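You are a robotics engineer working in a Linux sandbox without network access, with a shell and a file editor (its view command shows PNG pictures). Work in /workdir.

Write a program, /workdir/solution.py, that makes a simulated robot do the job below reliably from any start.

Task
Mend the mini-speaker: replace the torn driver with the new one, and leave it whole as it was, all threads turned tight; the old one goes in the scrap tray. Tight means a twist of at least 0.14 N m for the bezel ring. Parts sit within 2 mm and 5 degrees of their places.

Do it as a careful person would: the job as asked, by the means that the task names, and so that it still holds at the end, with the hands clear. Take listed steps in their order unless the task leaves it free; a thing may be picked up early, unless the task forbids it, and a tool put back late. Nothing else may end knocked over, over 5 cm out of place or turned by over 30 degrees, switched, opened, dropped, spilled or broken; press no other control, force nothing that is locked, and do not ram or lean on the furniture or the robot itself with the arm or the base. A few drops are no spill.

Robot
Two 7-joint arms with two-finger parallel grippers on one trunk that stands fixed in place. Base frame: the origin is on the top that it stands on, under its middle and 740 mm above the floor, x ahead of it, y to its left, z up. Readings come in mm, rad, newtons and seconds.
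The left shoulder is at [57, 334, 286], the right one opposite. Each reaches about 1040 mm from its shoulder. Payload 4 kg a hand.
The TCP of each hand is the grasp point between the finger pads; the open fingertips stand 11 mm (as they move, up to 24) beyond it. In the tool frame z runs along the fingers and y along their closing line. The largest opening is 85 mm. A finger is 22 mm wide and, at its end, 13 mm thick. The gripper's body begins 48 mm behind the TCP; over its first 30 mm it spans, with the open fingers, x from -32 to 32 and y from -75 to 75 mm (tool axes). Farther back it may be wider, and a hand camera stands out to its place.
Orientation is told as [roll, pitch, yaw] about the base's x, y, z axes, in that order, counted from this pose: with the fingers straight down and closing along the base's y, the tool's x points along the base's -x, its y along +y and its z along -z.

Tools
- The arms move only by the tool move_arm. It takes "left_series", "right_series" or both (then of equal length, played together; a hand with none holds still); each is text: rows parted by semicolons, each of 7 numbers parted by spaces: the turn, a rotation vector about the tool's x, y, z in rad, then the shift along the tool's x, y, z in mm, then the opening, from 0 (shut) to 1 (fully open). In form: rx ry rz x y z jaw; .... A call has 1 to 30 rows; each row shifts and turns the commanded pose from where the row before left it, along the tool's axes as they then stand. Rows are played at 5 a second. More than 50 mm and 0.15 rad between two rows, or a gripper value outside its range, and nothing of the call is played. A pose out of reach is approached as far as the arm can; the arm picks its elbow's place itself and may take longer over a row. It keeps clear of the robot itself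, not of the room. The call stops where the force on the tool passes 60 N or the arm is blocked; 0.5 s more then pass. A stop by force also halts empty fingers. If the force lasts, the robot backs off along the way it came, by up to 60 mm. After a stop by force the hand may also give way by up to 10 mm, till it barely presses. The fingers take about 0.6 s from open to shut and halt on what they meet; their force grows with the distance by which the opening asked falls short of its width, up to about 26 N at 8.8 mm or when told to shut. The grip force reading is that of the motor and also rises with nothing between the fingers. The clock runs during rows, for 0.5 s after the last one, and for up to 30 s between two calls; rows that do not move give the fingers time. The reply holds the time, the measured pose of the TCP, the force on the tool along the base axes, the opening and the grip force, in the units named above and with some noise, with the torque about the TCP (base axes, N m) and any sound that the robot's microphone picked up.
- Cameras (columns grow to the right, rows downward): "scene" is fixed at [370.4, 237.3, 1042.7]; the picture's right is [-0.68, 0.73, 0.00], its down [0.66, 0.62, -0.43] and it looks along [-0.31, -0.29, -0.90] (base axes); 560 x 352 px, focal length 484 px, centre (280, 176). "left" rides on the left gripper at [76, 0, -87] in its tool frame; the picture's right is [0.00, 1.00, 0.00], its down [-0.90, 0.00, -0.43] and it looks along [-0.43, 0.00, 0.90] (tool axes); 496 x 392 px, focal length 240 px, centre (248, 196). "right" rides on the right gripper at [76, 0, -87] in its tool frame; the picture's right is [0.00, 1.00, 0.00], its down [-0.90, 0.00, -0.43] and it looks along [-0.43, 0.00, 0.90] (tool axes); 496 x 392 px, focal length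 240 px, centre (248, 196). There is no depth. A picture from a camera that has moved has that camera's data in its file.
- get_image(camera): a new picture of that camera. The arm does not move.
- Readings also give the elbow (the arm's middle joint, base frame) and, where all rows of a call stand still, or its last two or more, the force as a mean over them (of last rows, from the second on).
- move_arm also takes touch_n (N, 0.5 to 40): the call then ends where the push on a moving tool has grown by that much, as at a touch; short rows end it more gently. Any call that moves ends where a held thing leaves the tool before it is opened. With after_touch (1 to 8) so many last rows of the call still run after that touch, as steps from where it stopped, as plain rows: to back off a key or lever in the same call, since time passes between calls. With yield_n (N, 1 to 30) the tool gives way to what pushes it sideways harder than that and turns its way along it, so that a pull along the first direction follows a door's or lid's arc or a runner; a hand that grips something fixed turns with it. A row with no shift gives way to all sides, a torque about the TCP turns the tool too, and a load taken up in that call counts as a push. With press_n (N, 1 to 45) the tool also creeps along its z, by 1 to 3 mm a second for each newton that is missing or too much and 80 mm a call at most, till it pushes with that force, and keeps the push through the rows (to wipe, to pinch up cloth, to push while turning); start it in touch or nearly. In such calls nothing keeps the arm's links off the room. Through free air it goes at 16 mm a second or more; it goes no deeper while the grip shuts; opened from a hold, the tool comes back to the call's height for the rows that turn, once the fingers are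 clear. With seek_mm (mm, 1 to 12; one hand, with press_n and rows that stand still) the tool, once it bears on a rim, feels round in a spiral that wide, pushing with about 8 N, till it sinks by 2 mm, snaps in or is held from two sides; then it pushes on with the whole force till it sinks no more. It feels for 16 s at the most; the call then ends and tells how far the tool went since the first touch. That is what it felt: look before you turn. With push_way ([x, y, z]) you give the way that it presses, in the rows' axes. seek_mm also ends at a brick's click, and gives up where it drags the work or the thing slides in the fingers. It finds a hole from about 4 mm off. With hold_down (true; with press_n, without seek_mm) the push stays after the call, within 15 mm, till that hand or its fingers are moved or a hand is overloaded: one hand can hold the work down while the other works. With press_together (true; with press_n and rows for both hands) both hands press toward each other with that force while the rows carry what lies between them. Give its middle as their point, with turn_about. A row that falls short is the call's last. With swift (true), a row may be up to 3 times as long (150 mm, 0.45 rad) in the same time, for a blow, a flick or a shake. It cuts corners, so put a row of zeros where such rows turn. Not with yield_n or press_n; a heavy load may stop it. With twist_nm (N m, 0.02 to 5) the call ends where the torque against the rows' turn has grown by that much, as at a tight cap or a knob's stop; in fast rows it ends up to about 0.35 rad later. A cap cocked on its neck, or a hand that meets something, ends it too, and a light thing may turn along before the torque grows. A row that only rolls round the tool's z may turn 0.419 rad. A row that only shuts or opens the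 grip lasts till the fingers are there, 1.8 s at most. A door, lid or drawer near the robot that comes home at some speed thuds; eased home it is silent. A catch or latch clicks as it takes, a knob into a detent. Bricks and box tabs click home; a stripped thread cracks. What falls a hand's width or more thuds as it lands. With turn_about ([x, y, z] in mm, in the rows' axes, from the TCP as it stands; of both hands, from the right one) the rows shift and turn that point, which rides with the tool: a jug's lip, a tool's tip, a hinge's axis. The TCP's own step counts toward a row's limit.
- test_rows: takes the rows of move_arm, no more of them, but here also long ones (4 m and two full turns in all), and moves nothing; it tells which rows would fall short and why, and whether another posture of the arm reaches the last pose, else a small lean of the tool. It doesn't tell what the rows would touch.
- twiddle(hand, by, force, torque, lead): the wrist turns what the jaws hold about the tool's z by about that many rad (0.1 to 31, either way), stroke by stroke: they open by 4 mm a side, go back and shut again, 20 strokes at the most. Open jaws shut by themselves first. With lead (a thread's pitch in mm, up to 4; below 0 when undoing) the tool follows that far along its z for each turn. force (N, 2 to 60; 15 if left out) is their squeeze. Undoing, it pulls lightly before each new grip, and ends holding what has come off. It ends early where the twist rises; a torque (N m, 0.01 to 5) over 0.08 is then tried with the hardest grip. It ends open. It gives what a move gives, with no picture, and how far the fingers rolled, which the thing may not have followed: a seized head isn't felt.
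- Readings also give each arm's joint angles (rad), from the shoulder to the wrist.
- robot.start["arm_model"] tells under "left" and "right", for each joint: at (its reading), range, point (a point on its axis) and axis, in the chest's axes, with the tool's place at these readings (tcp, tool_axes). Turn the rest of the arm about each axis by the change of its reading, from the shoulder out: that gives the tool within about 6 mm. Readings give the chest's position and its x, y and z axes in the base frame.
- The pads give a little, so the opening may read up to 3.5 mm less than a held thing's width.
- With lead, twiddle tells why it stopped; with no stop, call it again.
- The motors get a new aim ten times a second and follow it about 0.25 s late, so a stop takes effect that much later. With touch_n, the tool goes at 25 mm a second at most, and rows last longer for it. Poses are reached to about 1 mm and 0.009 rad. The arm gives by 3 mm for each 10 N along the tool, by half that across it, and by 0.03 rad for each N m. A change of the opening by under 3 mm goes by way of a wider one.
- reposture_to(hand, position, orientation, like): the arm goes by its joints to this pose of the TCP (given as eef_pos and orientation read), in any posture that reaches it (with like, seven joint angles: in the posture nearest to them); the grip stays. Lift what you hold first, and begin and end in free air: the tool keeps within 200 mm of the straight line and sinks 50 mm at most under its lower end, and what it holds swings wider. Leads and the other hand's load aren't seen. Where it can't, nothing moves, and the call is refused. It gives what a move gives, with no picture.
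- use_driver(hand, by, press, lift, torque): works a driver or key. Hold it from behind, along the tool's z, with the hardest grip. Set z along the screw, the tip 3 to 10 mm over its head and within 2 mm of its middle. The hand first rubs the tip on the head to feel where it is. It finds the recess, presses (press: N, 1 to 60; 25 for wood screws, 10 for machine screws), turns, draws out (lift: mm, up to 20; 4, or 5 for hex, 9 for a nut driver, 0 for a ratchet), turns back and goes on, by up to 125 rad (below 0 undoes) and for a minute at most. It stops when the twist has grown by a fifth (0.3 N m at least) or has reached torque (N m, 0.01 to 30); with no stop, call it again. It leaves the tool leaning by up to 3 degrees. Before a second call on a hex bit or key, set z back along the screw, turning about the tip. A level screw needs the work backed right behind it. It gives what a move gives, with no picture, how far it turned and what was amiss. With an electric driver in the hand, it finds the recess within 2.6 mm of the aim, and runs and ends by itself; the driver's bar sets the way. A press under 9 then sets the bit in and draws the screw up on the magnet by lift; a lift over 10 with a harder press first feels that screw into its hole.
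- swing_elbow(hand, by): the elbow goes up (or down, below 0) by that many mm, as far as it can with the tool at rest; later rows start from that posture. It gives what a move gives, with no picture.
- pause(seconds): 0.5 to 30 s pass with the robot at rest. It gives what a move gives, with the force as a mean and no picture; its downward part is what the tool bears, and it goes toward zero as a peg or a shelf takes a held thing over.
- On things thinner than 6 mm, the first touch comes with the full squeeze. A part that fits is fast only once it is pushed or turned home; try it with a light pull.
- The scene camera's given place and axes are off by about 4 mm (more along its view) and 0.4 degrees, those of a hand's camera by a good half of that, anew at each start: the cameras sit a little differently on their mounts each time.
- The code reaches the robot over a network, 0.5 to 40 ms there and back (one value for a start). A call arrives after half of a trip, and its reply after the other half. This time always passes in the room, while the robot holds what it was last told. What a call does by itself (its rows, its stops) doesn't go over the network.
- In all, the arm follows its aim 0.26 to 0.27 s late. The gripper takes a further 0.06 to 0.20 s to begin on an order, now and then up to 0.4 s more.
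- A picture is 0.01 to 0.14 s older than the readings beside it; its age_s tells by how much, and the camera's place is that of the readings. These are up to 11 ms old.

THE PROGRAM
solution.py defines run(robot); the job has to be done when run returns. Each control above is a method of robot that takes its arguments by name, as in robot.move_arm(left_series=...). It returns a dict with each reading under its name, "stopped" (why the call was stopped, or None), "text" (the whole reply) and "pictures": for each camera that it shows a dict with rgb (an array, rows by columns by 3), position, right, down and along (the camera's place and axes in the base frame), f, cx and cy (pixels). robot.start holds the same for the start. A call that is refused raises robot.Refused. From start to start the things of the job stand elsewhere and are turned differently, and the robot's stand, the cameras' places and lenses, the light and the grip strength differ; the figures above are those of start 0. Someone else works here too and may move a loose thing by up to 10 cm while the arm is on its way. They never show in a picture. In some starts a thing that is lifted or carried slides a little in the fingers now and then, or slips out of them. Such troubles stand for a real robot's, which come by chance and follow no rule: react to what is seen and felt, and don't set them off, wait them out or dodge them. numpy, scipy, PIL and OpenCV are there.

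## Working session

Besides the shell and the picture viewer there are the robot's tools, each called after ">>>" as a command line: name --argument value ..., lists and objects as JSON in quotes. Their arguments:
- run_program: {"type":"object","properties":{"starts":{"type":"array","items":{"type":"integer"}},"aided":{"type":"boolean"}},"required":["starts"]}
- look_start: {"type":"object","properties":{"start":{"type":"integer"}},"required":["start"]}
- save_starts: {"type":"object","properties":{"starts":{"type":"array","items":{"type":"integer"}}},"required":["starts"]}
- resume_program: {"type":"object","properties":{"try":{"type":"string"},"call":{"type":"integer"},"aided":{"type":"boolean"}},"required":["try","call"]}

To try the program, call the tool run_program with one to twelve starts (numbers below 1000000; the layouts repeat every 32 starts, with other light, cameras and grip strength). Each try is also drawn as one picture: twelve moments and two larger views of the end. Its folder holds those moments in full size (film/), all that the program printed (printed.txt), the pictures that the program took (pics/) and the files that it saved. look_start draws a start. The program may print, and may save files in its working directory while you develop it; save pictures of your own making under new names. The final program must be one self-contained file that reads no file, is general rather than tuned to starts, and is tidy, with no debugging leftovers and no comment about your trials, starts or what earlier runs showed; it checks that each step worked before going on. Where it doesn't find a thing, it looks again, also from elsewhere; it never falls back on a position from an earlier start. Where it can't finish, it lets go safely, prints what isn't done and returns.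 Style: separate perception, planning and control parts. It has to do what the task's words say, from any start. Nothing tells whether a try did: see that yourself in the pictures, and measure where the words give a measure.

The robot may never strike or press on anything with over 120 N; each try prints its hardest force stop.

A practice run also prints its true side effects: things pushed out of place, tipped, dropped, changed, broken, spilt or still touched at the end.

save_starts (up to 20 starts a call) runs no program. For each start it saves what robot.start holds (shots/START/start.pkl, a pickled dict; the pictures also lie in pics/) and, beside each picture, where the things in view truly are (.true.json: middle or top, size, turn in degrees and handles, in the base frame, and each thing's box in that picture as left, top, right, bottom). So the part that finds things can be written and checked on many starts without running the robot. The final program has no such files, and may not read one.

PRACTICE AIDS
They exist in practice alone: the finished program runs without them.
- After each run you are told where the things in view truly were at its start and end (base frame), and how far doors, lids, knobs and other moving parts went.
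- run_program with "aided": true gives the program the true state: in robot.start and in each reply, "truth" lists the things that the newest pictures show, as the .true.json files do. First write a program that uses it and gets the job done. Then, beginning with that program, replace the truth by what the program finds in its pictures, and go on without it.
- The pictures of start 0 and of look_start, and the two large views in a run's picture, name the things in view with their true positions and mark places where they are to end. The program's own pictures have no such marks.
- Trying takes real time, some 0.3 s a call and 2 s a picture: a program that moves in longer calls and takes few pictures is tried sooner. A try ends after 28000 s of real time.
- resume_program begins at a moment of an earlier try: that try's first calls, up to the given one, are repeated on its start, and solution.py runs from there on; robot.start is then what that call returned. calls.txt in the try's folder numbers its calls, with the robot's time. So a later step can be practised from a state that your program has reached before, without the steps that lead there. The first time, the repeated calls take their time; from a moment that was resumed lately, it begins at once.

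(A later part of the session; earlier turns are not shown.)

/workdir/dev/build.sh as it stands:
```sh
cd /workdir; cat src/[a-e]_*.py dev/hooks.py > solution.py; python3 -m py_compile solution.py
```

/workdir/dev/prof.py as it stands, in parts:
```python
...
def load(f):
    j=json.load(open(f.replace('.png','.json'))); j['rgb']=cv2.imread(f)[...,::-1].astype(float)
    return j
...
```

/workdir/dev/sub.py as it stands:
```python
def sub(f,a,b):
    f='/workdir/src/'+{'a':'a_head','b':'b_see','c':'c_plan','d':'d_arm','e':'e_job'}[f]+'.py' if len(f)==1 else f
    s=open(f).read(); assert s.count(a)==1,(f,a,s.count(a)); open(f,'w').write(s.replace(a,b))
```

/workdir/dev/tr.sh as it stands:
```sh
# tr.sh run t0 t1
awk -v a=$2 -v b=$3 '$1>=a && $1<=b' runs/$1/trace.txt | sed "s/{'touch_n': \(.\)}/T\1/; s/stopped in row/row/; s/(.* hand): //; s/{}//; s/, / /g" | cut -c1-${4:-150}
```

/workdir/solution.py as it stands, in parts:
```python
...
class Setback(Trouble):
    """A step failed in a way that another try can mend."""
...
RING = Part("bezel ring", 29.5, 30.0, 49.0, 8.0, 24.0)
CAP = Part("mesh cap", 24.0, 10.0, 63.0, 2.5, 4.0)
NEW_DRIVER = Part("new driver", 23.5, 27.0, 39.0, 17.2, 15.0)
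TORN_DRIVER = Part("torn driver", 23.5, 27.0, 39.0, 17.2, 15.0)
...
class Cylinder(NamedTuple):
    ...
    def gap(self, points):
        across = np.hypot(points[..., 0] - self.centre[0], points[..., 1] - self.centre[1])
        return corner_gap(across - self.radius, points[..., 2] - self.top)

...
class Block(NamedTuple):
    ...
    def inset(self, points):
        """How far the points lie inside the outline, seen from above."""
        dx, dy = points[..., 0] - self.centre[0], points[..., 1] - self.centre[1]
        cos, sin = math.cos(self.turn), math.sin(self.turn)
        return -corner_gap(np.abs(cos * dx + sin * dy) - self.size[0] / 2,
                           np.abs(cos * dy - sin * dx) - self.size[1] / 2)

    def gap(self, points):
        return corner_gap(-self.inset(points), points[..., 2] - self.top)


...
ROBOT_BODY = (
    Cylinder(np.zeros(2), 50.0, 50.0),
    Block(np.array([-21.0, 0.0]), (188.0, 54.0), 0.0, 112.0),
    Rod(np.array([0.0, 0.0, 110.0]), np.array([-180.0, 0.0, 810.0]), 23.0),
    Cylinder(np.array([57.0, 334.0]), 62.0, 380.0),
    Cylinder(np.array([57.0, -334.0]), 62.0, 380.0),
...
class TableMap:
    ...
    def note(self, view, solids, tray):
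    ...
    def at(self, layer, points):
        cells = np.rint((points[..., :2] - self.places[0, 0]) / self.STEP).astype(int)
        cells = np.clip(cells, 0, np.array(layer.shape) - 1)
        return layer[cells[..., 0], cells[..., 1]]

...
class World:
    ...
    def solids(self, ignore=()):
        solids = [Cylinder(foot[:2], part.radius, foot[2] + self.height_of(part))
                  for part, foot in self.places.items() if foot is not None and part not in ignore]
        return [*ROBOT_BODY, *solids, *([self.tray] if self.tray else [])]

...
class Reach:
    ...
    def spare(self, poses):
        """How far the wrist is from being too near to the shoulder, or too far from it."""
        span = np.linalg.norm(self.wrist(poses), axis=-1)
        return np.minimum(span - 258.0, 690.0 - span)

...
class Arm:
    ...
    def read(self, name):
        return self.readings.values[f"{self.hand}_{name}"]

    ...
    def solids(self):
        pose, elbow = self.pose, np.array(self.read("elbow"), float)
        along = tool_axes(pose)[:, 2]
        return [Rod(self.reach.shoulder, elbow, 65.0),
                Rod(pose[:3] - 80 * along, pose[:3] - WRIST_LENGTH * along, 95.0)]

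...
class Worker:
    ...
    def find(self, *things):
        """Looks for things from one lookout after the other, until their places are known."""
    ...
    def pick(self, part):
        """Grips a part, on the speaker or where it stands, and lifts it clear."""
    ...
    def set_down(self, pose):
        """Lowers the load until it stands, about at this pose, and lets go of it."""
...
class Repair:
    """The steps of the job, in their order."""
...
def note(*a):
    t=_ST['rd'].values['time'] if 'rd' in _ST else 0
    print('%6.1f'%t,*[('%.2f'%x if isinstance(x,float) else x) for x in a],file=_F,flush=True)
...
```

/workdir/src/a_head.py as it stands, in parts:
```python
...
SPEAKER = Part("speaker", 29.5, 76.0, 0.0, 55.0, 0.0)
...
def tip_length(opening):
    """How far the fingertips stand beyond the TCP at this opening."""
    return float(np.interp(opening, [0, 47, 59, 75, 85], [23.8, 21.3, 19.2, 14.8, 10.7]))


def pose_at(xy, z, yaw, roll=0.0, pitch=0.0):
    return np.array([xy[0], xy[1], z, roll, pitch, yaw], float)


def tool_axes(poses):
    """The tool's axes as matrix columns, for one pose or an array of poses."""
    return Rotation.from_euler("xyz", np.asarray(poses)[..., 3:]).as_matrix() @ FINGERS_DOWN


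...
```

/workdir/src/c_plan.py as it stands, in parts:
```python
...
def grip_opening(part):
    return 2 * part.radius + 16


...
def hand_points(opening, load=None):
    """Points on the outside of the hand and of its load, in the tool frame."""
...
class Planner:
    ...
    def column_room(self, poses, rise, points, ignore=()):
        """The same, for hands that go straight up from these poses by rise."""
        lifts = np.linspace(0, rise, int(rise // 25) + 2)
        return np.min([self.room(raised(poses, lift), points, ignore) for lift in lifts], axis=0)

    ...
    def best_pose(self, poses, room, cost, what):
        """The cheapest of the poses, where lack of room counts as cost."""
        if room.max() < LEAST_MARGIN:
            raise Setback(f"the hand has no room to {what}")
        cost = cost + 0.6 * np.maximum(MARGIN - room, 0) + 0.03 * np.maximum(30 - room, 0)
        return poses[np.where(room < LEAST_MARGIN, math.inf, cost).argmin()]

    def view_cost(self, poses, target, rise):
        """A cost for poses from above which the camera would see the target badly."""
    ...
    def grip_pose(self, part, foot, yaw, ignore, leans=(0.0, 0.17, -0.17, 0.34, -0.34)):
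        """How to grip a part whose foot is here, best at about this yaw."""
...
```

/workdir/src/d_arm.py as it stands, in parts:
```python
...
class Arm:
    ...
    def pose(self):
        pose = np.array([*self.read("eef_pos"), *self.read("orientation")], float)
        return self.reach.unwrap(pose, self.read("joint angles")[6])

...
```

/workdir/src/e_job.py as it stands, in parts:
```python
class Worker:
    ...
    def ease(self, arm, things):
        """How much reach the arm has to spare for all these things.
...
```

```bash
cd /workdir; grep -l "slipped" runs/*/notes.txt; grep -h "slipped" runs/*/notes.txt | cut -c1-200; grep -c "left the tool" runs/*/trace.txt | grep -v ":0"; echo; grep -E " (seat|set down) " runs/041*/notes.txt | sed 's/runs.041_start//; s/.notes.txt//' | awk '{print}' | tr -s ' ' | cut -c1-80 | paste - - - | column -t -s$'\t' | head -40
```

```text
runs/037_start3/notes.txt
 252.9 TROUBLE the new driver slipped from the fingers ['bring', 'seat', 'hover_over', 'go', 'check_grip']
runs/020_start8/trace.txt:4
runs/021_start2/trace.txt:2
runs/021_start3/trace.txt:3
runs/021_start8/trace.txt:4
runs/026_start0/trace.txt:4
runs/026_start1/trace.txt:2
runs/026_start3/trace.txt:2
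runs/026_start4/trace.txt:6
runs/026_start8/trace.txt:3
runs/027_start0/trace.txt:7
runs/027_start1/trace.txt:3
runs/027_start2/trace.txt:1
runs/027_start3/trace.txt:1
runs/027_start5/trace.txt:8
runs/027_start6/trace.txt:4
runs/027_start7/trace.txt:7
runs/027_start9/trace.txt:2
runs/030_start10/trace.txt:8
runs/030_start11/trace.txt:3
runs/030_start7/trace.txt:3
runs/030_start9/trace.txt:2
runs/031_start10/trace.txt:1
runs/031_start7/trace.txt:1
runs/032_start10/trace.txt:6
runs/032_start11/trace.txt:4
runs/032_start7/trace.txt:3
runs/032_start9/trace.txt:2
runs/033_start10/trace.txt:8
runs/033_start11/trace.txt:7
runs/033_start7/trace.txt:2
runs/034_start0/trace.txt:8
runs/034_start10/trace.txt:8
runs/034_start11/trace.txt:6
runs/034_start7/trace.txt:4
runs/034_start9/trace.txt:3
runs/035_start0/trace.txt:9
runs/035_start10/trace.txt:9
runs/035_start11/trace.txt:3
runs/035_start12/trace.txt:9
runs/035_start13/trace.txt:5
runs/035_start7/trace.txt:3
runs/036_start15/trace.txt:7
runs/036_start16/trace.txt:9
runs/036_start17/trace.txt:3
runs/036_start19/trace.txt:9
runs/036_start22/trace.txt:8
runs/037_start14/trace.txt:3
runs/037_start3/trace.txt:11
runs/037_start4/trace.txt:18
runs/037_start8/trace.txt:5
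runs/038_start14/trace.txt:1
runs/038_start18/trace.txt:34
runs/038_start3/trace.txt:37
runs/038_start4/trace.txt:21
runs/039_start14/trace.txt:3
runs/039_start18/trace.txt:3
runs/041_start18/trace.txt:7
runs/041_start20/trace.txt:6
runs/041_start21/trace.txt:2
runs/041_start23/trace.txt:2
runs/041_start24/trace.txt:3
runs/041_start25/trace.txt:2
runs/041_start26/trace.txt:7
runs/041_start27/trace.txt:10
runs/041_start28/trace.txt:3
runs/041_start29/trace.txt:2
runs/041_start30/trace.txt:4
runs/041_start31/trace.txt:5
bash: column: command not found
```

```bash
cd /workdir; awk '$1>225 && $1<330' runs/037_start3/notes.txt | cut -c1-220; sh dev/tr.sh 037_start3 236 256 200; grep -hE " seat " runs/041*/notes.txt | tr -s ' ' | cut -c1-60 | paste - - - | head -40
```

```text
 229.1 set down torn driver -0.46 True
 233.7 look 19 new  [213.1 -42.9  -0. ] err [-0.9  0.1] torn [118.9 106.    4. ] err [-0.1  0. ] tray [119. 110.]
 233.7 done scrap the torn driver
 239.5 look 20 spea [ 126.2 -141.7   -0. ] err [-0.8 -0.7] new  [213.4 -43.1   0. ] err [-0.6 -0.1] beze [ 220.2 -199.5    0. ] err [-0.8  0.5]
 248.3 picked new driver 47.00
 252.9 TROUBLE the new driver slipped from the fingers ['bring', 'seat', 'hover_over', 'go', 'check_grip']
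 256.7 seated new driver [-4.07  0.92  0.51] 0.20
 256.7 look 21 spea [ 126.2 -141.5   -0. ] err [-0.8 -0.5] beze [ 219.9 -199.9   -0. ] err [-1.1  0.1] mesh [  19.3 -160.4    0. ] err [-0.7 -0.4] torn [118.7 101.    4. ] err [-0.3 -5. ] new  LOST MOVED new driver [214.
 261.2 seated new driver [-2.21  0.31  0.18] 0.20
 261.2 look 22 spea [ 126.2 -140.8    0. ] err [-0.8  0.2] beze [ 219.9 -199.3   -0. ] err [-1.1  0.7] mesh [  19.  -160.1   -0. ] err [-1.  -0.1] torn [118.7 106.8   4. ] err [-0.3  0.8] new  [207.    9.8  -0. ] err [-1
 268.3 look 23 beze [ 219.8 -199.1    0. ] err [-1.2  0.9] torn [119.2 105.8   4. ] err [ 0.2 -0.2] new  [207.3   9.1   0. ] err [-0.7  0.1]
 277.9 picked new driver 47.10
 281.8 look 24 spea [ 126.6 -141.7   -0. ] err [-0.4 -0.7] mesh [  19.7 -160.5    0. ] err [-0.3 -0.5] LOAD new  47.1
 292.5 seat new driver [-0.29  0.08  0.3 ] 1.20 47.10
 296.9 look 25 spea [ 126.7 -141.8   -0. ] err [-0.3  0.2] mesh [  19.6 -160.3    0. ] err [-0.4 -0.3]
 296.9 seated new driver [-0.31 -0.11  0.62] 1.00
 296.9 done fit the new driver
 302.3 look 26 mesh [  19.3 -160.8   -0. ] err [-0.7 -0.8]
 310.6 picked mesh cap 47.30
 314.2 look 27 spea [ 126.2 -142.    -0. ] err [-0.8 -0. ] beze [ 219.8 -200.    -0. ] err [-1.2 -0. ] LOAD mesh 47.3
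 321.5 seat mesh cap [-0.02  0.13 -0.21] 0.00 47.30
 326.0 look 28 spea [ 126.5 -141.8   -0. ] err [-0.5  0.2] beze [ 220.2 -199.9   -0. ] err [-0.8  0.1]
 326.0 seated mesh cap [-0.53  0.64 -1.3 ] 0.91
 326.0 done fit the mesh cap
236.4 l [120.6 107.5 107.7] [0.079 0.014 0.175] F [0.6 -0.3 -0.7] M 0.0 w 63.5 el 694 q [ 1.2  0.3 -0.1  2.4  0.   0.6  1.6]   
238.0 l [212.5 -42.9 107.8] [0.002 0.002 0.171] F [-0.5 -0.1 -0.5] M 0.03 w 63.5 el 655 q [ 1.1  0.5 -0.1  1.9  0.1  0.7  1.7]   
238.8 l [212.5 -42.7 88.4] [-0.002 0.0 0.171] F [0.5 -0.4 0.2] M -0.03 w 63.5 el 647 q [ 1.1  0.5 -0.1  2.   0.1  0.6  1.7]   
239.5 l [212.5 -42.8 88.9] [-0.003 0.0 0.171] F [-0.2 0.0 -0.2] M -0.04 w 63.5 el 648 q [ 1.1  0.5 -0.1  2.   0.1  0.6  1.7]   
241.3 l [213.7 -43.6 88.9] [-0.002 -0.009 0.18] F [-1.0 0.5 1.1] M 0.01 w 63.5 el 646 q [ 1.1  0.5 -0.1  2.   0.1  0.6  1.7]   
243.8 l [213.1 -42.2 41.0] [0.007 0.002 0.171] F [-0.3 0.0 0.3] M -0.03 w 63.5 el 621 q [ 1.1  0.6 -0.1  2.   0.1  0.5  1.7] T5  
244.5 l [213.1 -42.6 38.7] [0.007 0.002 0.171] F [-0.3 0.4 -0.6] M 0.01 w 63.5 el 623 q [ 1.1  0.6 -0.1  2.   0.1  0.5  1.7] T4  
245.3 l [213.4 -43.2 38.2] [-0.002 0.0 0.18] F [-0.2 -0.2 0.5] M 0.01 w 63.5 el 623 q [ 1.1  0.6 -0.1  2.   0.1  0.5  1.7] T4  
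246.7 l [213.4 -43.2 38.4] [-0.002 0.0 0.18] F [-0.7 -0.9 0.9] M -0.01 w 47.0 el 623 q [ 1.1  0.6 -0.1  2.   0.1  0.5  1.7]   
247.5 l [213.1 -42.7 41.5] [-0.002 0.0 0.18] F [0.9 -0.7 -0.5] M 0.02 w 47.0 el 625 q [ 1.1  0.6 -0.1  2.   0.1  0.5  1.7]   
248.3 l [213.3 -42.9 44.5] [-0.002 0.0 0.171] F [0.2 -0.2 -1.2] M 0.0 w 47.0 el 625 q [ 1.1  0.6 -0.1  2.   0.1  0.5  1.7]   
249.7 l [214.0 -43.1 124.3] [-0.002 0.0 0.171] F [0.4 0.6 -0.4] M 0.01 w 38.1 el 663 q [ 1.1  0.5 -0.1  1.9  0.1  0.8  1.7]   
250.8 l [190.1 -69.8 126.2] [-0.003 0.0 0.171] F [0.5 0.0 0.1] M 0.0 w 0.1 el 657 q [ 1.2  0.5 -0.1  1.9  0.1  0.8  1.7]  row 3 the held thing left the tool; the commanded pose i 
252.9 l [128.2 -140.0 131.5] [-0.002 0.0 0.171] F [0.2 -0.5 -0.3] M 0.04 w 0.1 el 638 q [ 1.4  0.6 -0.1  1.7  0.1  0.9  1.5]   
254.6 l [127.2 -140.4 149.1] [-0.002 0.0 0.171] F [0.4 0.1 0.2] M -0.01 w 0.1 el 643 q [ 1.4  0.6 -0.1  1.6  0.1  0.9  1.5]   
256.0 l [127.4 -140.2 149.9] [-0.002 0.0 0.171] F [0.6 -0.2 0.2] M -0.01 w 85.2 el 644 q [ 1.4  0.6 -0.1  1.6  0.1  0.9  1.5]   
 312.6 seat new driver [ 0.16 0.39 -0.19] 0.80 46.60	 344.0 seat mesh cap [ 0.17 0.69 -0.2 ] 0.30 47.10	 376.3 seat bezel ring [ 0.14 0.04 -0.4 ] 0.00 58.60
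 336.9 seat new driver [-0.08 0.8 -0.3 ] 0.50 46.70	 290.6 seat new driver [-0.26 -0.25 0.31] 1.40 47.00	 325.0 seat mesh cap [-0.21 -0.15 -0.8 ] 0.00 47.10
 361.6 seat bezel ring [ 0.41 0.24 -0.2 ] -0.50 58.80	 283.1 seat new driver [ 0.38 -0.16 0.1 ] 0.40 46.30	 313.4 seat mesh cap [-0.35 0.19 -0.2 ] 0.90 47.30
 347.6 seat bezel ring [0.15 0.42 0.21] 0.40 58.60	 271.6 seat new driver [0.38 0.07 1.51] -0.30 46.40	 304.2 seat mesh cap [-0.13 -0.14 -3. ] 1.60 46.80
 339.8 seat bezel ring [-0.07 0.29 0.2 ] -0.20 58.80	 287.6 seat new driver [ 0.61 0.26 -0.1 ] 0.20 46.30	 317.8 seat mesh cap [ 0.18 -0.38 -0.11] 0.50 47.30
 354.7 seat bezel ring [ 0.32 -0.3 0.1 ] 0.40 58.80	 290.9 seat new driver [-0.12 -0.15 0.3 ] 0.20 46.80	 324.4 seat mesh cap [-0.19 0.03 0.7 ] -0.20 48.00
 358.2 seat bezel ring [-0.57 -1.41 0.2 ] 1.40 58.60	 357.7 seat new driver [-0.56 -0.02 0.1 ] -0.30 46.50	 400.9 seat mesh cap [-0.46 0.09 -0.11] -0.30 47.00
 433.1 seat bezel ring [-0.58 -0.41 0.4 ] 0.40 58.90	 288.4 seat new driver [-0.04 -0.54 0.9 ] -0.20 46.60	 316.9 seat mesh cap [ 0.38 -0.67 0.1 ] -0.10 47.00
 352.4 seat bezel ring [-0.42 -0.21 0. ] -1.10 58.40	 300.9 seat new driver [ 0.51 -0.55 -0.3 ] 0.30 46.90	 331.7 seat mesh cap [-0.51 -0.81 -2.9 ] 0.10 46.90
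 363.8 seat bezel ring [-0.09 -0.45 6.9 ] -0.60 59.00	 273.9 seat new driver [-0.47 -0.28 -0.2 ] 0.20 46.90	 303.4 seat mesh cap [-0.32 0.12 0.1 ] 0.10 46.80
 354.0 seat bezel ring [0.32 0.14 0.1 ] 0.20 58.90	 274.4 seat new driver [ 0.02 -0.46 -0.09] 0.30 46.50	 304.9 seat mesh cap [-0.18 -0.36 -0.2 ] 0.30 47.40
 341.6 seat bezel ring [-0.66 0.01 0.2 ] 1.50 58.40		
```

```bash
cd /workdir/dev; cat > p2.py <<'EOF'
from sub import sub
sub('c','''YAW_STEP = math.pi / 18
''','''YAW_STEP = math.pi / 18
LEANS = (0.0, 0.17, -0.17, 0.34, -0.34, 0.51, -0.51)   # of the hand, in the grip on a loose part
''')
sub('c','''    """Which poses one arm reaches with ease."""

''','''    """Which poses one arm reaches with ease."""

    LEAST_WINDING, EASY_WINDING, MOST_WINDING = 0.45, 5.0, 5.75

''')
sub('c','''    def yaws(self, xy):
        """The yaws at this place that leave the last joint well inside its range."""
        bearing = self.bearing(pose_at(xy, 0, 0))
        low, high = sorted(bearing + self.side * np.array([0.45, 5.0]))
''','''    def winding(self, poses):
        """How far the last joint is wound up from the end of its range, roughly."""
        return self.side * (poses[..., 5] - self.bearing(poses))

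    def yaws(self, xy, winding=EASY_WINDING):
        """The yaws at this place that leave the last joint inside its range."""
        bearing = self.bearing(pose_at(xy, 0, 0))
        low, high = sorted(bearing + self.side * np.array([self.LEAST_WINDING, winding]))
''')
sub('c','''        bearing = self.bearing(pose)
        return [-self.side * bearing, 0.4, 0.0, 1.8, 0.0, 1.0,
                math.pi - self.side * (pose[5] - bearing)]
''','''        return [-self.side * self.bearing(pose), 0.4, 0.0, 1.8, 0.0, 1.0,
                math.pi - self.winding(pose)]
''')
sub('c','''    def grip_pose(self, part, foot, yaw, ignore, leans=(0.0, 0.17, -0.17, 0.34, -0.34)):
        """How to grip a part whose foot is here, best at about this yaw."""
        poses = np.array([pose_at(foot, foot[2] + part.tips + 11 * abs(lean), y, pitch=lean)
                          for y in self.reach.yaws(foot) for lean in leans])
        poses[:, :3] -= tip_length(2 * part.radius) * tool_axes(poses)[..., 2]
        room = self.column_room(poses, 60.0, hand_points(grip_opening(part)), ignore)
        cost = 0.3 * np.abs(poses[:, 5] - yaw) + 20 * np.abs(poses[:, 4]) \\
            + self.view_cost(poses, foot + [0, 0, part.height], 60.0)
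        return self.best_pose(poses, room, cost, f"grip the {part.name}")
''','''    def grip_pose(self, part, foot, yaw, ignore, leans):
        """How to grip a part whose foot is here, best upright and at about this yaw.

        Fingers that lean take the part nearer to their lower corners."""
        reach = self.reach
        poses = np.array([pose_at(foot, foot[2] + part.tips, y, pitch=lean)
                          for y in reach.yaws(foot, reach.MOST_WINDING) for lean in leans])
        lean, axes = poses[:, 4:5], tool_axes(poses)
        poses[:, :3] += 12 * lean * axes[..., 0] - tip_length(2 * part.radius) * axes[..., 2]
        poses[:, 2:3] += (FINGER_WIDTH / 2 - 12 * np.abs(lean)) * np.abs(np.sin(lean))
        room = self.column_room(poses, 60.0, hand_points(grip_opening(part)), ignore)
        cost = 0.3 * np.abs(poses[:, 5] - yaw) + 20 * np.abs(poses[:, 4]) \\
            + 12 * np.maximum(reach.winding(poses) - reach.EASY_WINDING, 0) \\
            + self.view_cost(poses, foot + [0, 0, part.height], 60.0)
        return self.best_pose(poses, room, cost, f"grip the {part.name}")
''')
sub('a','''FULL_OPENING = 85.0
''','''FULL_OPENING = 85.0
FINGER_WIDTH = 22.0
''')
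sub('e','''        leans = (0.0,) if holder is SPEAKER else (0.0, 0.17, -0.17, 0.34, -0.34)
''','''        leans = (0.0,) if holder is SPEAKER else LEANS
''')
sub('c','''        cost = np.linalg.norm(spots - near[:2], axis=1) + 2.5 * np.maximum(50 - space, 0) \\
            + np.maximum(50 - spare, 0) + 3 * np.maximum(130 - from_robot, 0)''','''        cost = 0.5 * np.linalg.norm(spots - near[:2], axis=1) + 2.5 * np.maximum(50 - space, 0) \\
            + np.maximum(50 - spare, 0) + 3 * np.maximum(130 - from_robot, 0)''')
EOF
python3 p2.py; grep -n "def bring" -A16 ../src/e_job.py
```

```text
511:    def bring(self, part, target):
512-        """Carries a part to the speaker or the tray, or with no target lays it aside."""
513-        worker = self.worker
514-        if not worker.load:
515-            worker.find(part)
516-            source = SPEAKER if part in self.world.stack else part
517-            if not worker.choose_hand(source, target or source):
518-                worker.choose_hand(source)
519-                worker.pick(part)
520-                worker.lay_aside(also_for=worker.other.reach)
521-                return
522-            worker.pick(part)
523-        {None: worker.lay_aside, TRAY: worker.lay_in_tray, SPEAKER: worker.seat}[target]()
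524-
525-    def unscrew(self):
526-        self.turner.unscrew()
527-        self.world.ring_fast = False
```

```bash
cd /workdir/dev; cat > p3.py <<'EOF'
from sub import sub
sub('e','''        """Lowers the load into its seat on the speaker."""
        arm, world, part = self.arm, self.world, self.load.part
''','''        """Lowers the load into its seat on the speaker. Until it sits, it counts as a misfit."""
        arm, world, part = self.arm, self.world, self.load.part
        world.misfits[part] = np.zeros(3)
''')
sub('e','''            world.misfits[part] = np.zeros(3)
            raise Setback(f"the {part.name} does not go''','''            raise Setback(f"the {part.name} does not go''')
EOF
python3 p3.py; cat > hard.py <<'EOF'

# ---- test: put a part in a tight place
_bring=Repair.bring
def _hbring(self,part,target):
    global LEANS
    _bring(self,part,target)
    w=self.worker; W=self.world; pl=w.planner
    if part is TORN_DRIVER and not _ST.get('hard'):
        _ST['hard']=1; rng=np.random.default_rng()
        p=(CAP,RING,NEW_DRIVER,CAP)[rng.integers(4)]; w.find(p)
        best=None
        for _ in range(3000):
            foot=np.array([rng.uniform(-40,220),rng.uniform(-300,300),0.])
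            g=min(s.gap(foot+[0,0,1]) for s in ROBOT_BODY)
            if g>p.radius+32 or min(s.gap(foot+[0,0,1]) for s in W.solids([p]))<p.radius+6 or W.tray.inset(foot)>0 or W.table.at(W.table.depth,foot)>-p.radius-5: continue
            if w.arm.reach.spare(pose_at(foot,40,0))<20: continue
            try: pose=pl.grip_pose(p,foot,w.arm.pose[5],[p],LEANS)
            except Setback: continue
            hard=abs(pose[4])+max(pl.reach.winding(pose)-5,0)
            if best is None or hard>best[0]: best=(hard,foot,pose)
            _ST['n']=_ST.get('n',0)+1
            if hard>0.7 or _ST['n']>25: break
        if best is None: return
        hard,foot,pose=best
        note('NOTE hard',p.name,foot,pose,pl.reach.winding(pose))
        keep=LEANS; LEANS=(pose[4],)
        try: w.pick(p)
        finally: LEANS=keep
        w.set_down(pose)
        note('NOTE hard placed',w.arm.read('joint angles'))
Repair.bring=_hbring
EOF
cd ..; sh dev/build.sh; cat dev/hard.py >> solution.py; python3 -m py_compile solution.py
```

```text
(no output)
```

>>> run_program --starts '[0,1,2,3,4,5,6,7,8,9,10,20]' --aided true

```text
start 0: the program ran to its end; ended at 534 s after 458 calls; force stops 0; side effects: none; picture: runs/042_start0/film.png
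truly, at the start (base frame, mm): mini-speaker body middle [116.0, 34.0, 27.0], turned 92.0 degrees; new driver middle [38.0, 110.0, 14.0], turned -72.0 degrees; mesh cap middle [116.0, 34.0, 68.0], turned 92.0 degrees; bezel ring middle [116.0, 34.0, 61.0], turned 92.0 degrees; torn driver middle [116.0, 34.0, 53.0], turned 92.0 degrees; can scrap top [30.0, -160.0, 4.0], turned 90.0 degrees
truly, at the end (base frame, mm): mini-speaker body middle [134.0, 46.0, 27.0], turned 84.0 degrees; new driver middle [133.0, 47.0, 53.0], turned -63.0 degrees; mesh cap middle [133.0, 47.0, 68.0], turned 63.0 degrees; bezel ring middle [134.0, 46.0, 61.0], turned 138.0 degrees; torn driver middle [34.0, -148.0, 18.0], turned 64.0 degrees; can scrap top [30.0, -160.0, 4.0], turned 90.0 degrees; scrap tray middle [30.0, -160.0, 14.0], turned 90.0 degrees; leaflet middle [-216.0, -76.0, 133.0], turned 87.0 degrees

start 1: the program ran to its end; ended at 641 s after 546 calls; force stops 0; side effects: none; picture: runs/042_start1/film.png
truly, at the start (base frame, mm): mini-speaker body middle [108.0, -10.0, 27.0], turned 31.0 degrees; new driver middle [7.0, 211.0, 14.0], turned 72.0 degrees; mesh cap middle [108.0, -10.0, 68.0], turned 31.0 degrees; bezel ring middle [108.0, -10.0, 61.0], turned 31.0 degrees; torn driver middle [108.0, -10.0, 53.0], turned 31.0 degrees; can scrap top [30.0, -160.0, 4.0], turned 90.0 degrees
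truly, at the end (base frame, mm): mini-speaker body middle [141.0, -3.0, 27.0], turned 29.0 degrees; new driver middle [141.0, -3.0, 53.0], turned 68.0 degrees; mesh cap middle [141.0, -2.0, 68.0], turned 25.0 degrees; bezel ring middle [141.0, -3.0, 61.0], turned 123.0 degrees; torn driver middle [33.0, -150.0, 18.0], turned 32.0 degrees; can scrap top [30.0, -160.0, 4.0], turned 90.0 degrees; scrap tray middle [30.0, -160.0, 14.0], turned 90.0 degrees; leaflet middle [-275.0, -65.0, 133.0], turned 78.0 degrees

start 2: the program ran to its end; ended at 525 s after 412 calls; force stops 0; side effects: can torn was dropped, not set down; picture: runs/042_start2/film.png
truly, at the start (base frame, mm): mini-speaker body middle [152.0, -214.0, 27.0], turned -71.0 degrees; new driver middle [54.0, -155.0, 14.0], turned -167.0 degrees; mesh cap middle [152.0, -214.0, 68.0], turned -71.0 degrees; bezel ring middle [152.0, -214.0, 61.0], turned -71.0 degrees; torn driver middle [152.0, -214.0, 53.0], turned -71.0 degrees; can scrap top [120.0, 110.0, 4.0], turned -90.0 degrees; leaflet middle [422.0, -28.0, 133.0], turned -71.0 degrees; lid middle [550.0, -480.0, 153.0], turned -70.0 degrees; penetrating oil can middle [550.0, -480.0, 81.0], turned -70.0 degrees; scrap tray middle [120.0, 110.0, 14.0], turned -90.0 degrees
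truly, at the end (base frame, mm): mini-speaker body middle [171.0, -202.0, 27.0], turned -69.0 degrees; new driver middle [47.0, -159.0, 14.0], turned -159.0 degrees; mesh cap middle [230.0, -84.0, 5.0], turned -73.0 degrees; bezel ring middle [280.0, -200.0, 15.0], turned 23.0 degrees; torn driver middle [108.0, -133.0, 14.0], turned -110.0 degrees; can scrap top [120.0, 110.0, 4.0], turned -90.0 degrees; leaflet middle [422.0, -28.0, 133.0], turned -71.0 degrees; lid middle [550.0, -480.0, 153.0], turned -70.0 degrees; scrap tray middle [120.0, 110.0, 14.0], turned -90.0 degrees; penetrating oil can middle [550.0, -480.0, 81.0], turned -70.0 degrees
truly, parts that move: way bar (green end pushed in: it drives in; red: o slides from -5 (shut) to 5 (open) mm: 5 at the start, 5 to 5 on the way, 5 at the end
Stopped: the torn driver was not found. Not done: scrap the torn driver; fit the new driver; fit the mesh cap; fit the bezel ring; screw the bezel ring tight.

start 3: the program ran to its end; ended at 525 s after 443 calls; force stops 0; side effects: none; picture: runs/042_start3/film.png
truly, at the start (base frame, mm): mini-speaker body middle [127.0, -137.0, 27.0], turned -114.0 degrees; new driver middle [214.0, -43.0, 14.0], turned 87.0 degrees; mesh cap middle [127.0, -137.0, 68.0], turned -114.0 degrees; bezel ring middle [127.0, -137.0, 61.0], turned -114.0 degrees; torn driver middle [127.0, -137.0, 53.0], turned -114.0 degrees; can scrap top [120.0, 110.0, 4.0], turned -90.0 degrees; lid middle [550.0, -480.0, 153.0], turned -70.0 degrees; leaflet middle [445.0, 13.0, 133.0], turned -106.0 degrees; penetrating oil can middle [550.0, -480.0, 81.0], turned -70.0 degrees; glue bottle middle [550.0, 320.0, 88.0], turned -90.0 degrees
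truly, at the end (base frame, mm): mini-speaker body middle [127.0, -146.0, 27.0], turned -117.0 degrees; new driver middle [127.0, -146.0, 53.0], turned 68.0 degrees; mesh cap middle [127.0, -147.0, 68.0], turned 157.0 degrees; bezel ring middle [127.0, -146.0, 61.0], turned -14.0 degrees; torn driver middle [120.0, 106.0, 18.0], turned -145.0 degrees; can scrap top [120.0, 110.0, 4.0], turned -90.0 degrees; scrap tray middle [120.0, 110.0, 14.0], turned -90.0 degrees; lid middle [550.0, -480.0, 153.0], turned -70.0 degrees; leaflet middle [445.0, 13.0, 133.0], turned -106.0 degrees; penetrating oil can middle [550.0, -480.0, 81.0], turned -70.0 degrees

start 4: the program ran to its end; ended at 618 s after 472 calls; force stops 0; side effects: none; picture: runs/042_start4/film.png
truly, at the start (base frame, mm): mini-speaker body middle [145.0, -67.0, 27.0], turned 76.0 degrees; new driver middle [88.0, 56.0, 14.0], turned 126.0 degrees; mesh cap middle [145.0, -67.0, 68.0], turned 76.0 degrees; bezel ring middle [145.0, -67.0, 61.0], turned 76.0 degrees; torn driver middle [145.0, -67.0, 53.0], turned 76.0 degrees; can scrap top [18.0, -133.0, 4.0], turned 94.0 degrees
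truly, at the end (base frame, mm): mini-speaker body middle [146.0, -71.0, 27.0], turned 78.0 degrees; new driver middle [145.0, -71.0, 53.0], turned 26.0 degrees; mesh cap middle [25.0, -270.0, 5.0], turned -71.0 degrees; bezel ring middle [140.0, -160.0, 15.0], turned -119.0 degrees; torn driver middle [19.0, -131.0, 18.0], turned 78.0 degrees; can scrap top [18.0, -133.0, 4.0], turned 94.0 degrees; scrap tray middle [18.0, -133.0, 14.0], turned 94.0 degrees; leaflet middle [-241.0, -59.0, 133.0], turned 77.0 degrees
truly, parts that move: way bar (green end pushed in: it drives in; red: o slides from -5 (shut) to 5 (open) mm: 5 at the start, 5 to 5 on the way, 5 at the end
Stopped: the mesh cap was not found. Not done: fit the mesh cap; fit the bezel ring; screw the bezel ring tight.

start 5: the program ran to its end; ended at 632 s after 515 calls; force stops 0; side effects: none; picture: runs/042_start5/film.png
truly, at the start (base frame, mm): mini-speaker body middle [101.0, -96.0, 27.0], turned -124.0 degrees; new driver middle [110.0, -213.0, 14.0], turned -146.0 degrees; mesh cap middle [101.0, -96.0, 68.0], turned -124.0 degrees; bezel ring middle [101.0, -96.0, 61.0], turned -124.0 degrees; can scrap top [120.0, 110.0, 4.0], turned -90.0 degrees; leaflet middle [422.0, -56.0, 133.0], turned -88.0 degrees; lid middle [550.0, -480.0, 153.0], turned -70.0 degrees; penetrating oil can middle [550.0, -480.0, 81.0], turned -70.0 degrees
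truly, at the end (base frame, mm): mini-speaker body middle [111.0, -118.0, 27.0], turned -117.0 degrees; new driver middle [111.0, -118.0, 53.0], turned 179.0 degrees; mesh cap middle [111.0, -118.0, 68.0], turned -18.0 degrees; bezel ring middle [111.0, -118.0, 61.0], turned -122.0 degrees; torn driver middle [122.0, 109.0, 18.0], turned -158.0 degrees; can scrap top [120.0, 110.0, 4.0], turned -90.0 degrees; scrap tray middle [120.0, 110.0, 14.0], turned -90.0 degrees; leaflet middle [422.0, -56.0, 133.0], turned -88.0 degrees; lid middle [550.0, -480.0, 153.0], turned -70.0 degrees; penetrating oil can middle [550.0, -480.0, 81.0], turned -70.0 degrees

start 6: the program ran to its end; ended at 520 s after 444 calls; force stops 0; side effects: none; picture: runs/042_start6/film.png
truly, at the start (base frame, mm): mini-speaker body middle [109.0, 17.0, 27.0], turned -72.0 degrees; new driver middle [116.0, -184.0, 14.0], turned 8.0 degrees; mesh cap middle [109.0, 17.0, 68.0], turned -72.0 degrees; bezel ring middle [109.0, 17.0, 61.0], turned -72.0 degrees; torn driver middle [109.0, 17.0, 53.0], turned -72.0 degrees; can scrap top [70.0, 160.0, 4.0], turned -90.0 degrees; glue bottle middle [500.0, 370.0, 88.0], turned -90.0 degrees; leaflet middle [297.0, -112.0, 133.0], turned -83.0 degrees; cross screwdriver middle [200.0, 419.0, 101.0], turned -90.0 degrees; lid middle [500.0, -430.0, 153.0], turned -70.0 degrees; electric cross screwdriver middle [199.0, 502.0, 159.0], turned -90.0 degrees; penetrating oil can middle [500.0, -430.0, 81.0], turned -70.0 degrees
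truly, at the end (base frame, mm): mini-speaker body middle [130.0, 15.0, 27.0], turned -73.0 degrees; new driver middle [130.0, 14.0, 53.0], turned -14.0 degrees; mesh cap middle [130.0, 14.0, 68.0], turned 70.0 degrees; bezel ring middle [130.0, 15.0, 61.0], turned 11.0 degrees; torn driver middle [70.0, 157.0, 18.0], turned -63.0 degrees; can scrap top [70.0, 160.0, 4.0], turned -90.0 degrees; scrap tray middle [70.0, 160.0, 14.0], turned -90.0 degrees; leaflet middle [370.0, -101.0, 133.0], turned -102.0 degrees; lid middle [500.0, -430.0, 153.0], turned -70.0 degrees; penetrating oil can middle [500.0, -430.0, 81.0], turned -70.0 degrees; cross screwdriver middle [200.0, 419.0, 101.0], turned -90.0 degrees
truly, parts that move: way bar (green end pushed in: it drives in; red: o slides from -5 (shut) to 5 (open) mm: 5 at the start, 5 to 5 on the way, 5 at the end; electric cross screwdriver shaft turns from 0 (shut) to 360 (open) degrees: -0 at the start, -0 to -0 on the way, -0 at the end

start 7: the program ran to its end; ended at 406 s after 351 calls; force stops 0; side effects: none; picture: runs/042_start7/film.png
truly, at the start (base frame, mm): mini-speaker body middle [133.0, -14.0, 27.0], turned -141.0 degrees; new driver middle [185.0, -131.0, 14.0], turned 139.0 degrees; mesh cap middle [133.0, -14.0, 68.0], turned -141.0 degrees; bezel ring middle [133.0, -14.0, 61.0], turned -141.0 degrees; can scrap top [71.0, -194.0, 4.0], turned -102.0 degrees; lid middle [550.0, -480.0, 153.0], turned -70.0 degrees; penetrating oil can middle [550.0, -480.0, 81.0], turned -70.0 degrees; leaflet middle [393.0, -51.0, 133.0], turned -107.0 degrees; glue bottle middle [550.0, 320.0, 88.0], turned -90.0 degrees
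truly, at the end (base frame, mm): mini-speaker body middle [136.0, -17.0, 27.0], turned -136.0 degrees; mesh cap middle [140.0, -294.0, 5.0], turned -36.0 degrees; bezel ring middle [229.0, 40.0, 15.0], turned -47.0 degrees; torn driver middle [71.0, -188.0, 18.0], turned -166.0 degrees; can scrap top [71.0, -194.0, 4.0], turned -102.0 degrees; scrap tray middle [71.0, -194.0, 14.0], turned -102.0 degrees; lid middle [550.0, -480.0, 153.0], turned -70.0 degrees; leaflet middle [393.0, -51.0, 133.0], turned -107.0 degrees; penetrating oil can middle [550.0, -480.0, 81.0], turned -70.0 degrees
Stopped: the hand has no room to grip the mesh cap. Not done: fit the mesh cap; fit the bezel ring; screw the bezel ring tight.

start 8: the program ran to its end; ended at 905 s after 914 calls; force stops 0; side effects: none; picture: runs/042_start8/film.png
truly, at the start (base frame, mm): mini-speaker body middle [149.0, -36.0, 27.0], turned -46.0 degrees; new driver middle [130.0, -205.0, 14.0], turned 173.0 degrees; mesh cap middle [149.0, -36.0, 68.0], turned -46.0 degrees; bezel ring middle [149.0, -36.0, 61.0], turned -46.0 degrees; torn driver middle [149.0, -36.0, 53.0], turned -46.0 degrees; can scrap top [120.0, 110.0, 4.0], turned -90.0 degrees; leaflet middle [418.0, -31.0, 133.0], turned -87.0 degrees; lid middle [550.0, -480.0, 153.0], turned -70.0 degrees; penetrating oil can middle [550.0, -480.0, 81.0], turned -70.0 degrees; glue bottle middle [550.0, 320.0, 88.0], turned -90.0 degrees
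truly, at the end (base frame, mm): mini-speaker body middle [147.0, -39.0, 27.0], turned -43.0 degrees; new driver middle [147.0, -40.0, 53.0], turned 173.0 degrees; mesh cap middle [142.0, -33.0, 68.0], turned -48.0 degrees; bezel ring middle [140.0, -149.0, 15.0], turned -131.0 degrees; torn driver middle [120.0, 103.0, 18.0], turned -54.0 degrees; can scrap top [120.0, 110.0, 4.0], turned -90.0 degrees; leaflet middle [418.0, -31.0, 133.0], turned -87.0 degrees; scrap tray middle [120.0, 110.0, 14.0], turned -90.0 degrees; lid middle [550.0, -480.0, 153.0], turned -70.0 degrees; penetrating oil can middle [550.0, -480.0, 81.0], turned -70.0 degrees
Stopped: the bezel ring does not go into its seat. Not done: lay the bezel ring aside; fit the bezel ring; screw the bezel ring tight.

start 9: the program ran to its end; ended at 655 s after 560 calls; force stops 0; side effects: none; picture: runs/042_start9/film.png
truly, at the start (base frame, mm): mini-speaker body middle [95.0, -63.0, 27.0], turned -97.0 degrees; new driver middle [131.0, -156.0, 14.0], turned -70.0 degrees; mesh cap middle [95.0, -63.0, 68.0], turned -97.0 degrees; bezel ring middle [95.0, -63.0, 61.0], turned -97.0 degrees; torn driver middle [95.0, -63.0, 53.0], turned -97.0 degrees; can scrap top [70.0, 160.0, 4.0], turned -90.0 degrees; lid middle [500.0, -430.0, 153.0], turned -70.0 degrees; penetrating oil can middle [500.0, -430.0, 81.0], turned -70.0 degrees; leaflet middle [357.0, 58.0, 133.0], turned -96.0 degrees
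truly, at the end (base frame, mm): mini-speaker body middle [115.0, -72.0, 27.0], turned -99.0 degrees; new driver middle [115.0, -72.0, 53.0], turned -35.0 degrees; mesh cap middle [115.0, -72.0, 68.0], turned -101.0 degrees; bezel ring middle [115.0, -72.0, 61.0], turned -86.0 degrees; torn driver middle [73.0, 155.0, 18.0], turned -67.0 degrees; can scrap top [70.0, 160.0, 4.0], turned -90.0 degrees; scrap tray middle [70.0, 160.0, 14.0], turned -90.0 degrees; lid middle [500.0, -430.0, 153.0], turned -70.0 degrees; leaflet middle [381.0, 64.0, 133.0], turned -91.0 degrees; penetrating oil can middle [500.0, -430.0, 81.0], turned -70.0 degrees

start 10: the program ran to its end; ended at 395 s after 358 calls; force stops 0; side effects: none; picture: runs/042_start10/film.png
truly, at the start (base frame, mm): mini-speaker body middle [29.0, -160.0, 27.0], turned -88.0 degrees; new driver middle [38.0, -84.0, 14.0], turned 87.0 degrees; mesh cap middle [29.0, -160.0, 68.0], turned -88.0 degrees; bezel ring middle [29.0, -160.0, 61.0], turned -88.0 degrees; torn driver middle [29.0, -160.0, 53.0], turned -88.0 degrees; can scrap top [120.0, 160.0, 4.0], turned -90.0 degrees; lid middle [550.0, -430.0, 153.0], turned -70.0 degrees; penetrating oil can middle [550.0, -430.0, 81.0], turned -70.0 degrees; leaflet middle [344.0, -1.0, 133.0], turned -75.0 degrees
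truly, at the end (base frame, mm): mini-speaker body middle [28.0, -161.0, 27.0], turned -87.0 degrees; new driver middle [28.0, -161.0, 53.0], turned 116.0 degrees; mesh cap middle [28.0, -162.0, 68.0], turned -87.0 degrees; bezel ring middle [6.0, -236.0, 15.0], turned 87.0 degrees; torn driver middle [125.0, 153.0, 18.0], turned -107.0 degrees; can scrap top [120.0, 160.0, 4.0], turned -90.0 degrees; lid middle [550.0, -430.0, 153.0], turned -70.0 degrees; leaflet middle [344.0, -1.0, 133.0], turned -75.0 degrees; penetrating oil can middle [550.0, -430.0, 81.0], turned -70.0 degrees; scrap tray middle [120.0, 160.0, 14.0], turned -90.0 degrees
truly, parts that move: electric cross screwdriver shaft turns from 0 (shut) to 360 (open) degrees: -0 at the start, -0 to -0 on the way, -0 at the end
Stopped: the hand has no room to grip the bezel ring. Not done: fit the bezel ring; screw the bezel ring tight.

start 20: the program ran to its end; ended at 683 s after 612 calls; force stops 0; side effects: none; picture: runs/042_start20/film.png
truly, at the start (base frame, mm): mini-speaker body middle [6.0, 189.0, 27.0], turned -78.0 degrees; new driver middle [222.0, -86.0, 14.0], turned 116.0 degrees; mesh cap middle [6.0, 189.0, 68.0], turned -78.0 degrees; bezel ring middle [6.0, 189.0, 61.0], turned -78.0 degrees; torn driver middle [6.0, 189.0, 53.0], turned -78.0 degrees; can scrap top [182.0, 121.0, 4.0], turned -38.0 degrees; leaflet middle [453.0, 134.0, 133.0], turned -80.0 degrees; cross screwdriver middle [250.0, 569.0, 101.0], turned -90.0 degrees; glue bottle middle [550.0, 520.0, 88.0], turned -90.0 degrees; electric cross screwdriver middle [249.0, 653.0, 159.0], turned -90.0 degrees; scrap tray middle [182.0, 121.0, 14.0], turned -38.0 degrees; lid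 middle [550.0, -280.0, 153.0], turned -70.0 degrees; penetrating oil can middle [550.0, -280.0, 81.0], turned -70.0 degrees
truly, at the end (base frame, mm): mini-speaker body middle [3.0, 204.0, 27.0], turned -75.0 degrees; new driver middle [3.0, 204.0, 53.0], turned 153.0 degrees; mesh cap middle [3.0, 203.0, 68.0], turned -65.0 degrees; bezel ring middle [3.0, 204.0, 61.0], turned 42.0 degrees; torn driver middle [180.0, 120.0, 18.0], turned -58.0 degrees; can scrap top [182.0, 121.0, 4.0], turned -38.0 degrees; scrap tray middle [182.0, 121.0, 14.0], turned -38.0 degrees; leaflet middle [453.0, 134.0, 133.0], turned -80.0 degrees; glue bottle middle [550.0, 520.0, 88.0], turned -90.0 degrees
```

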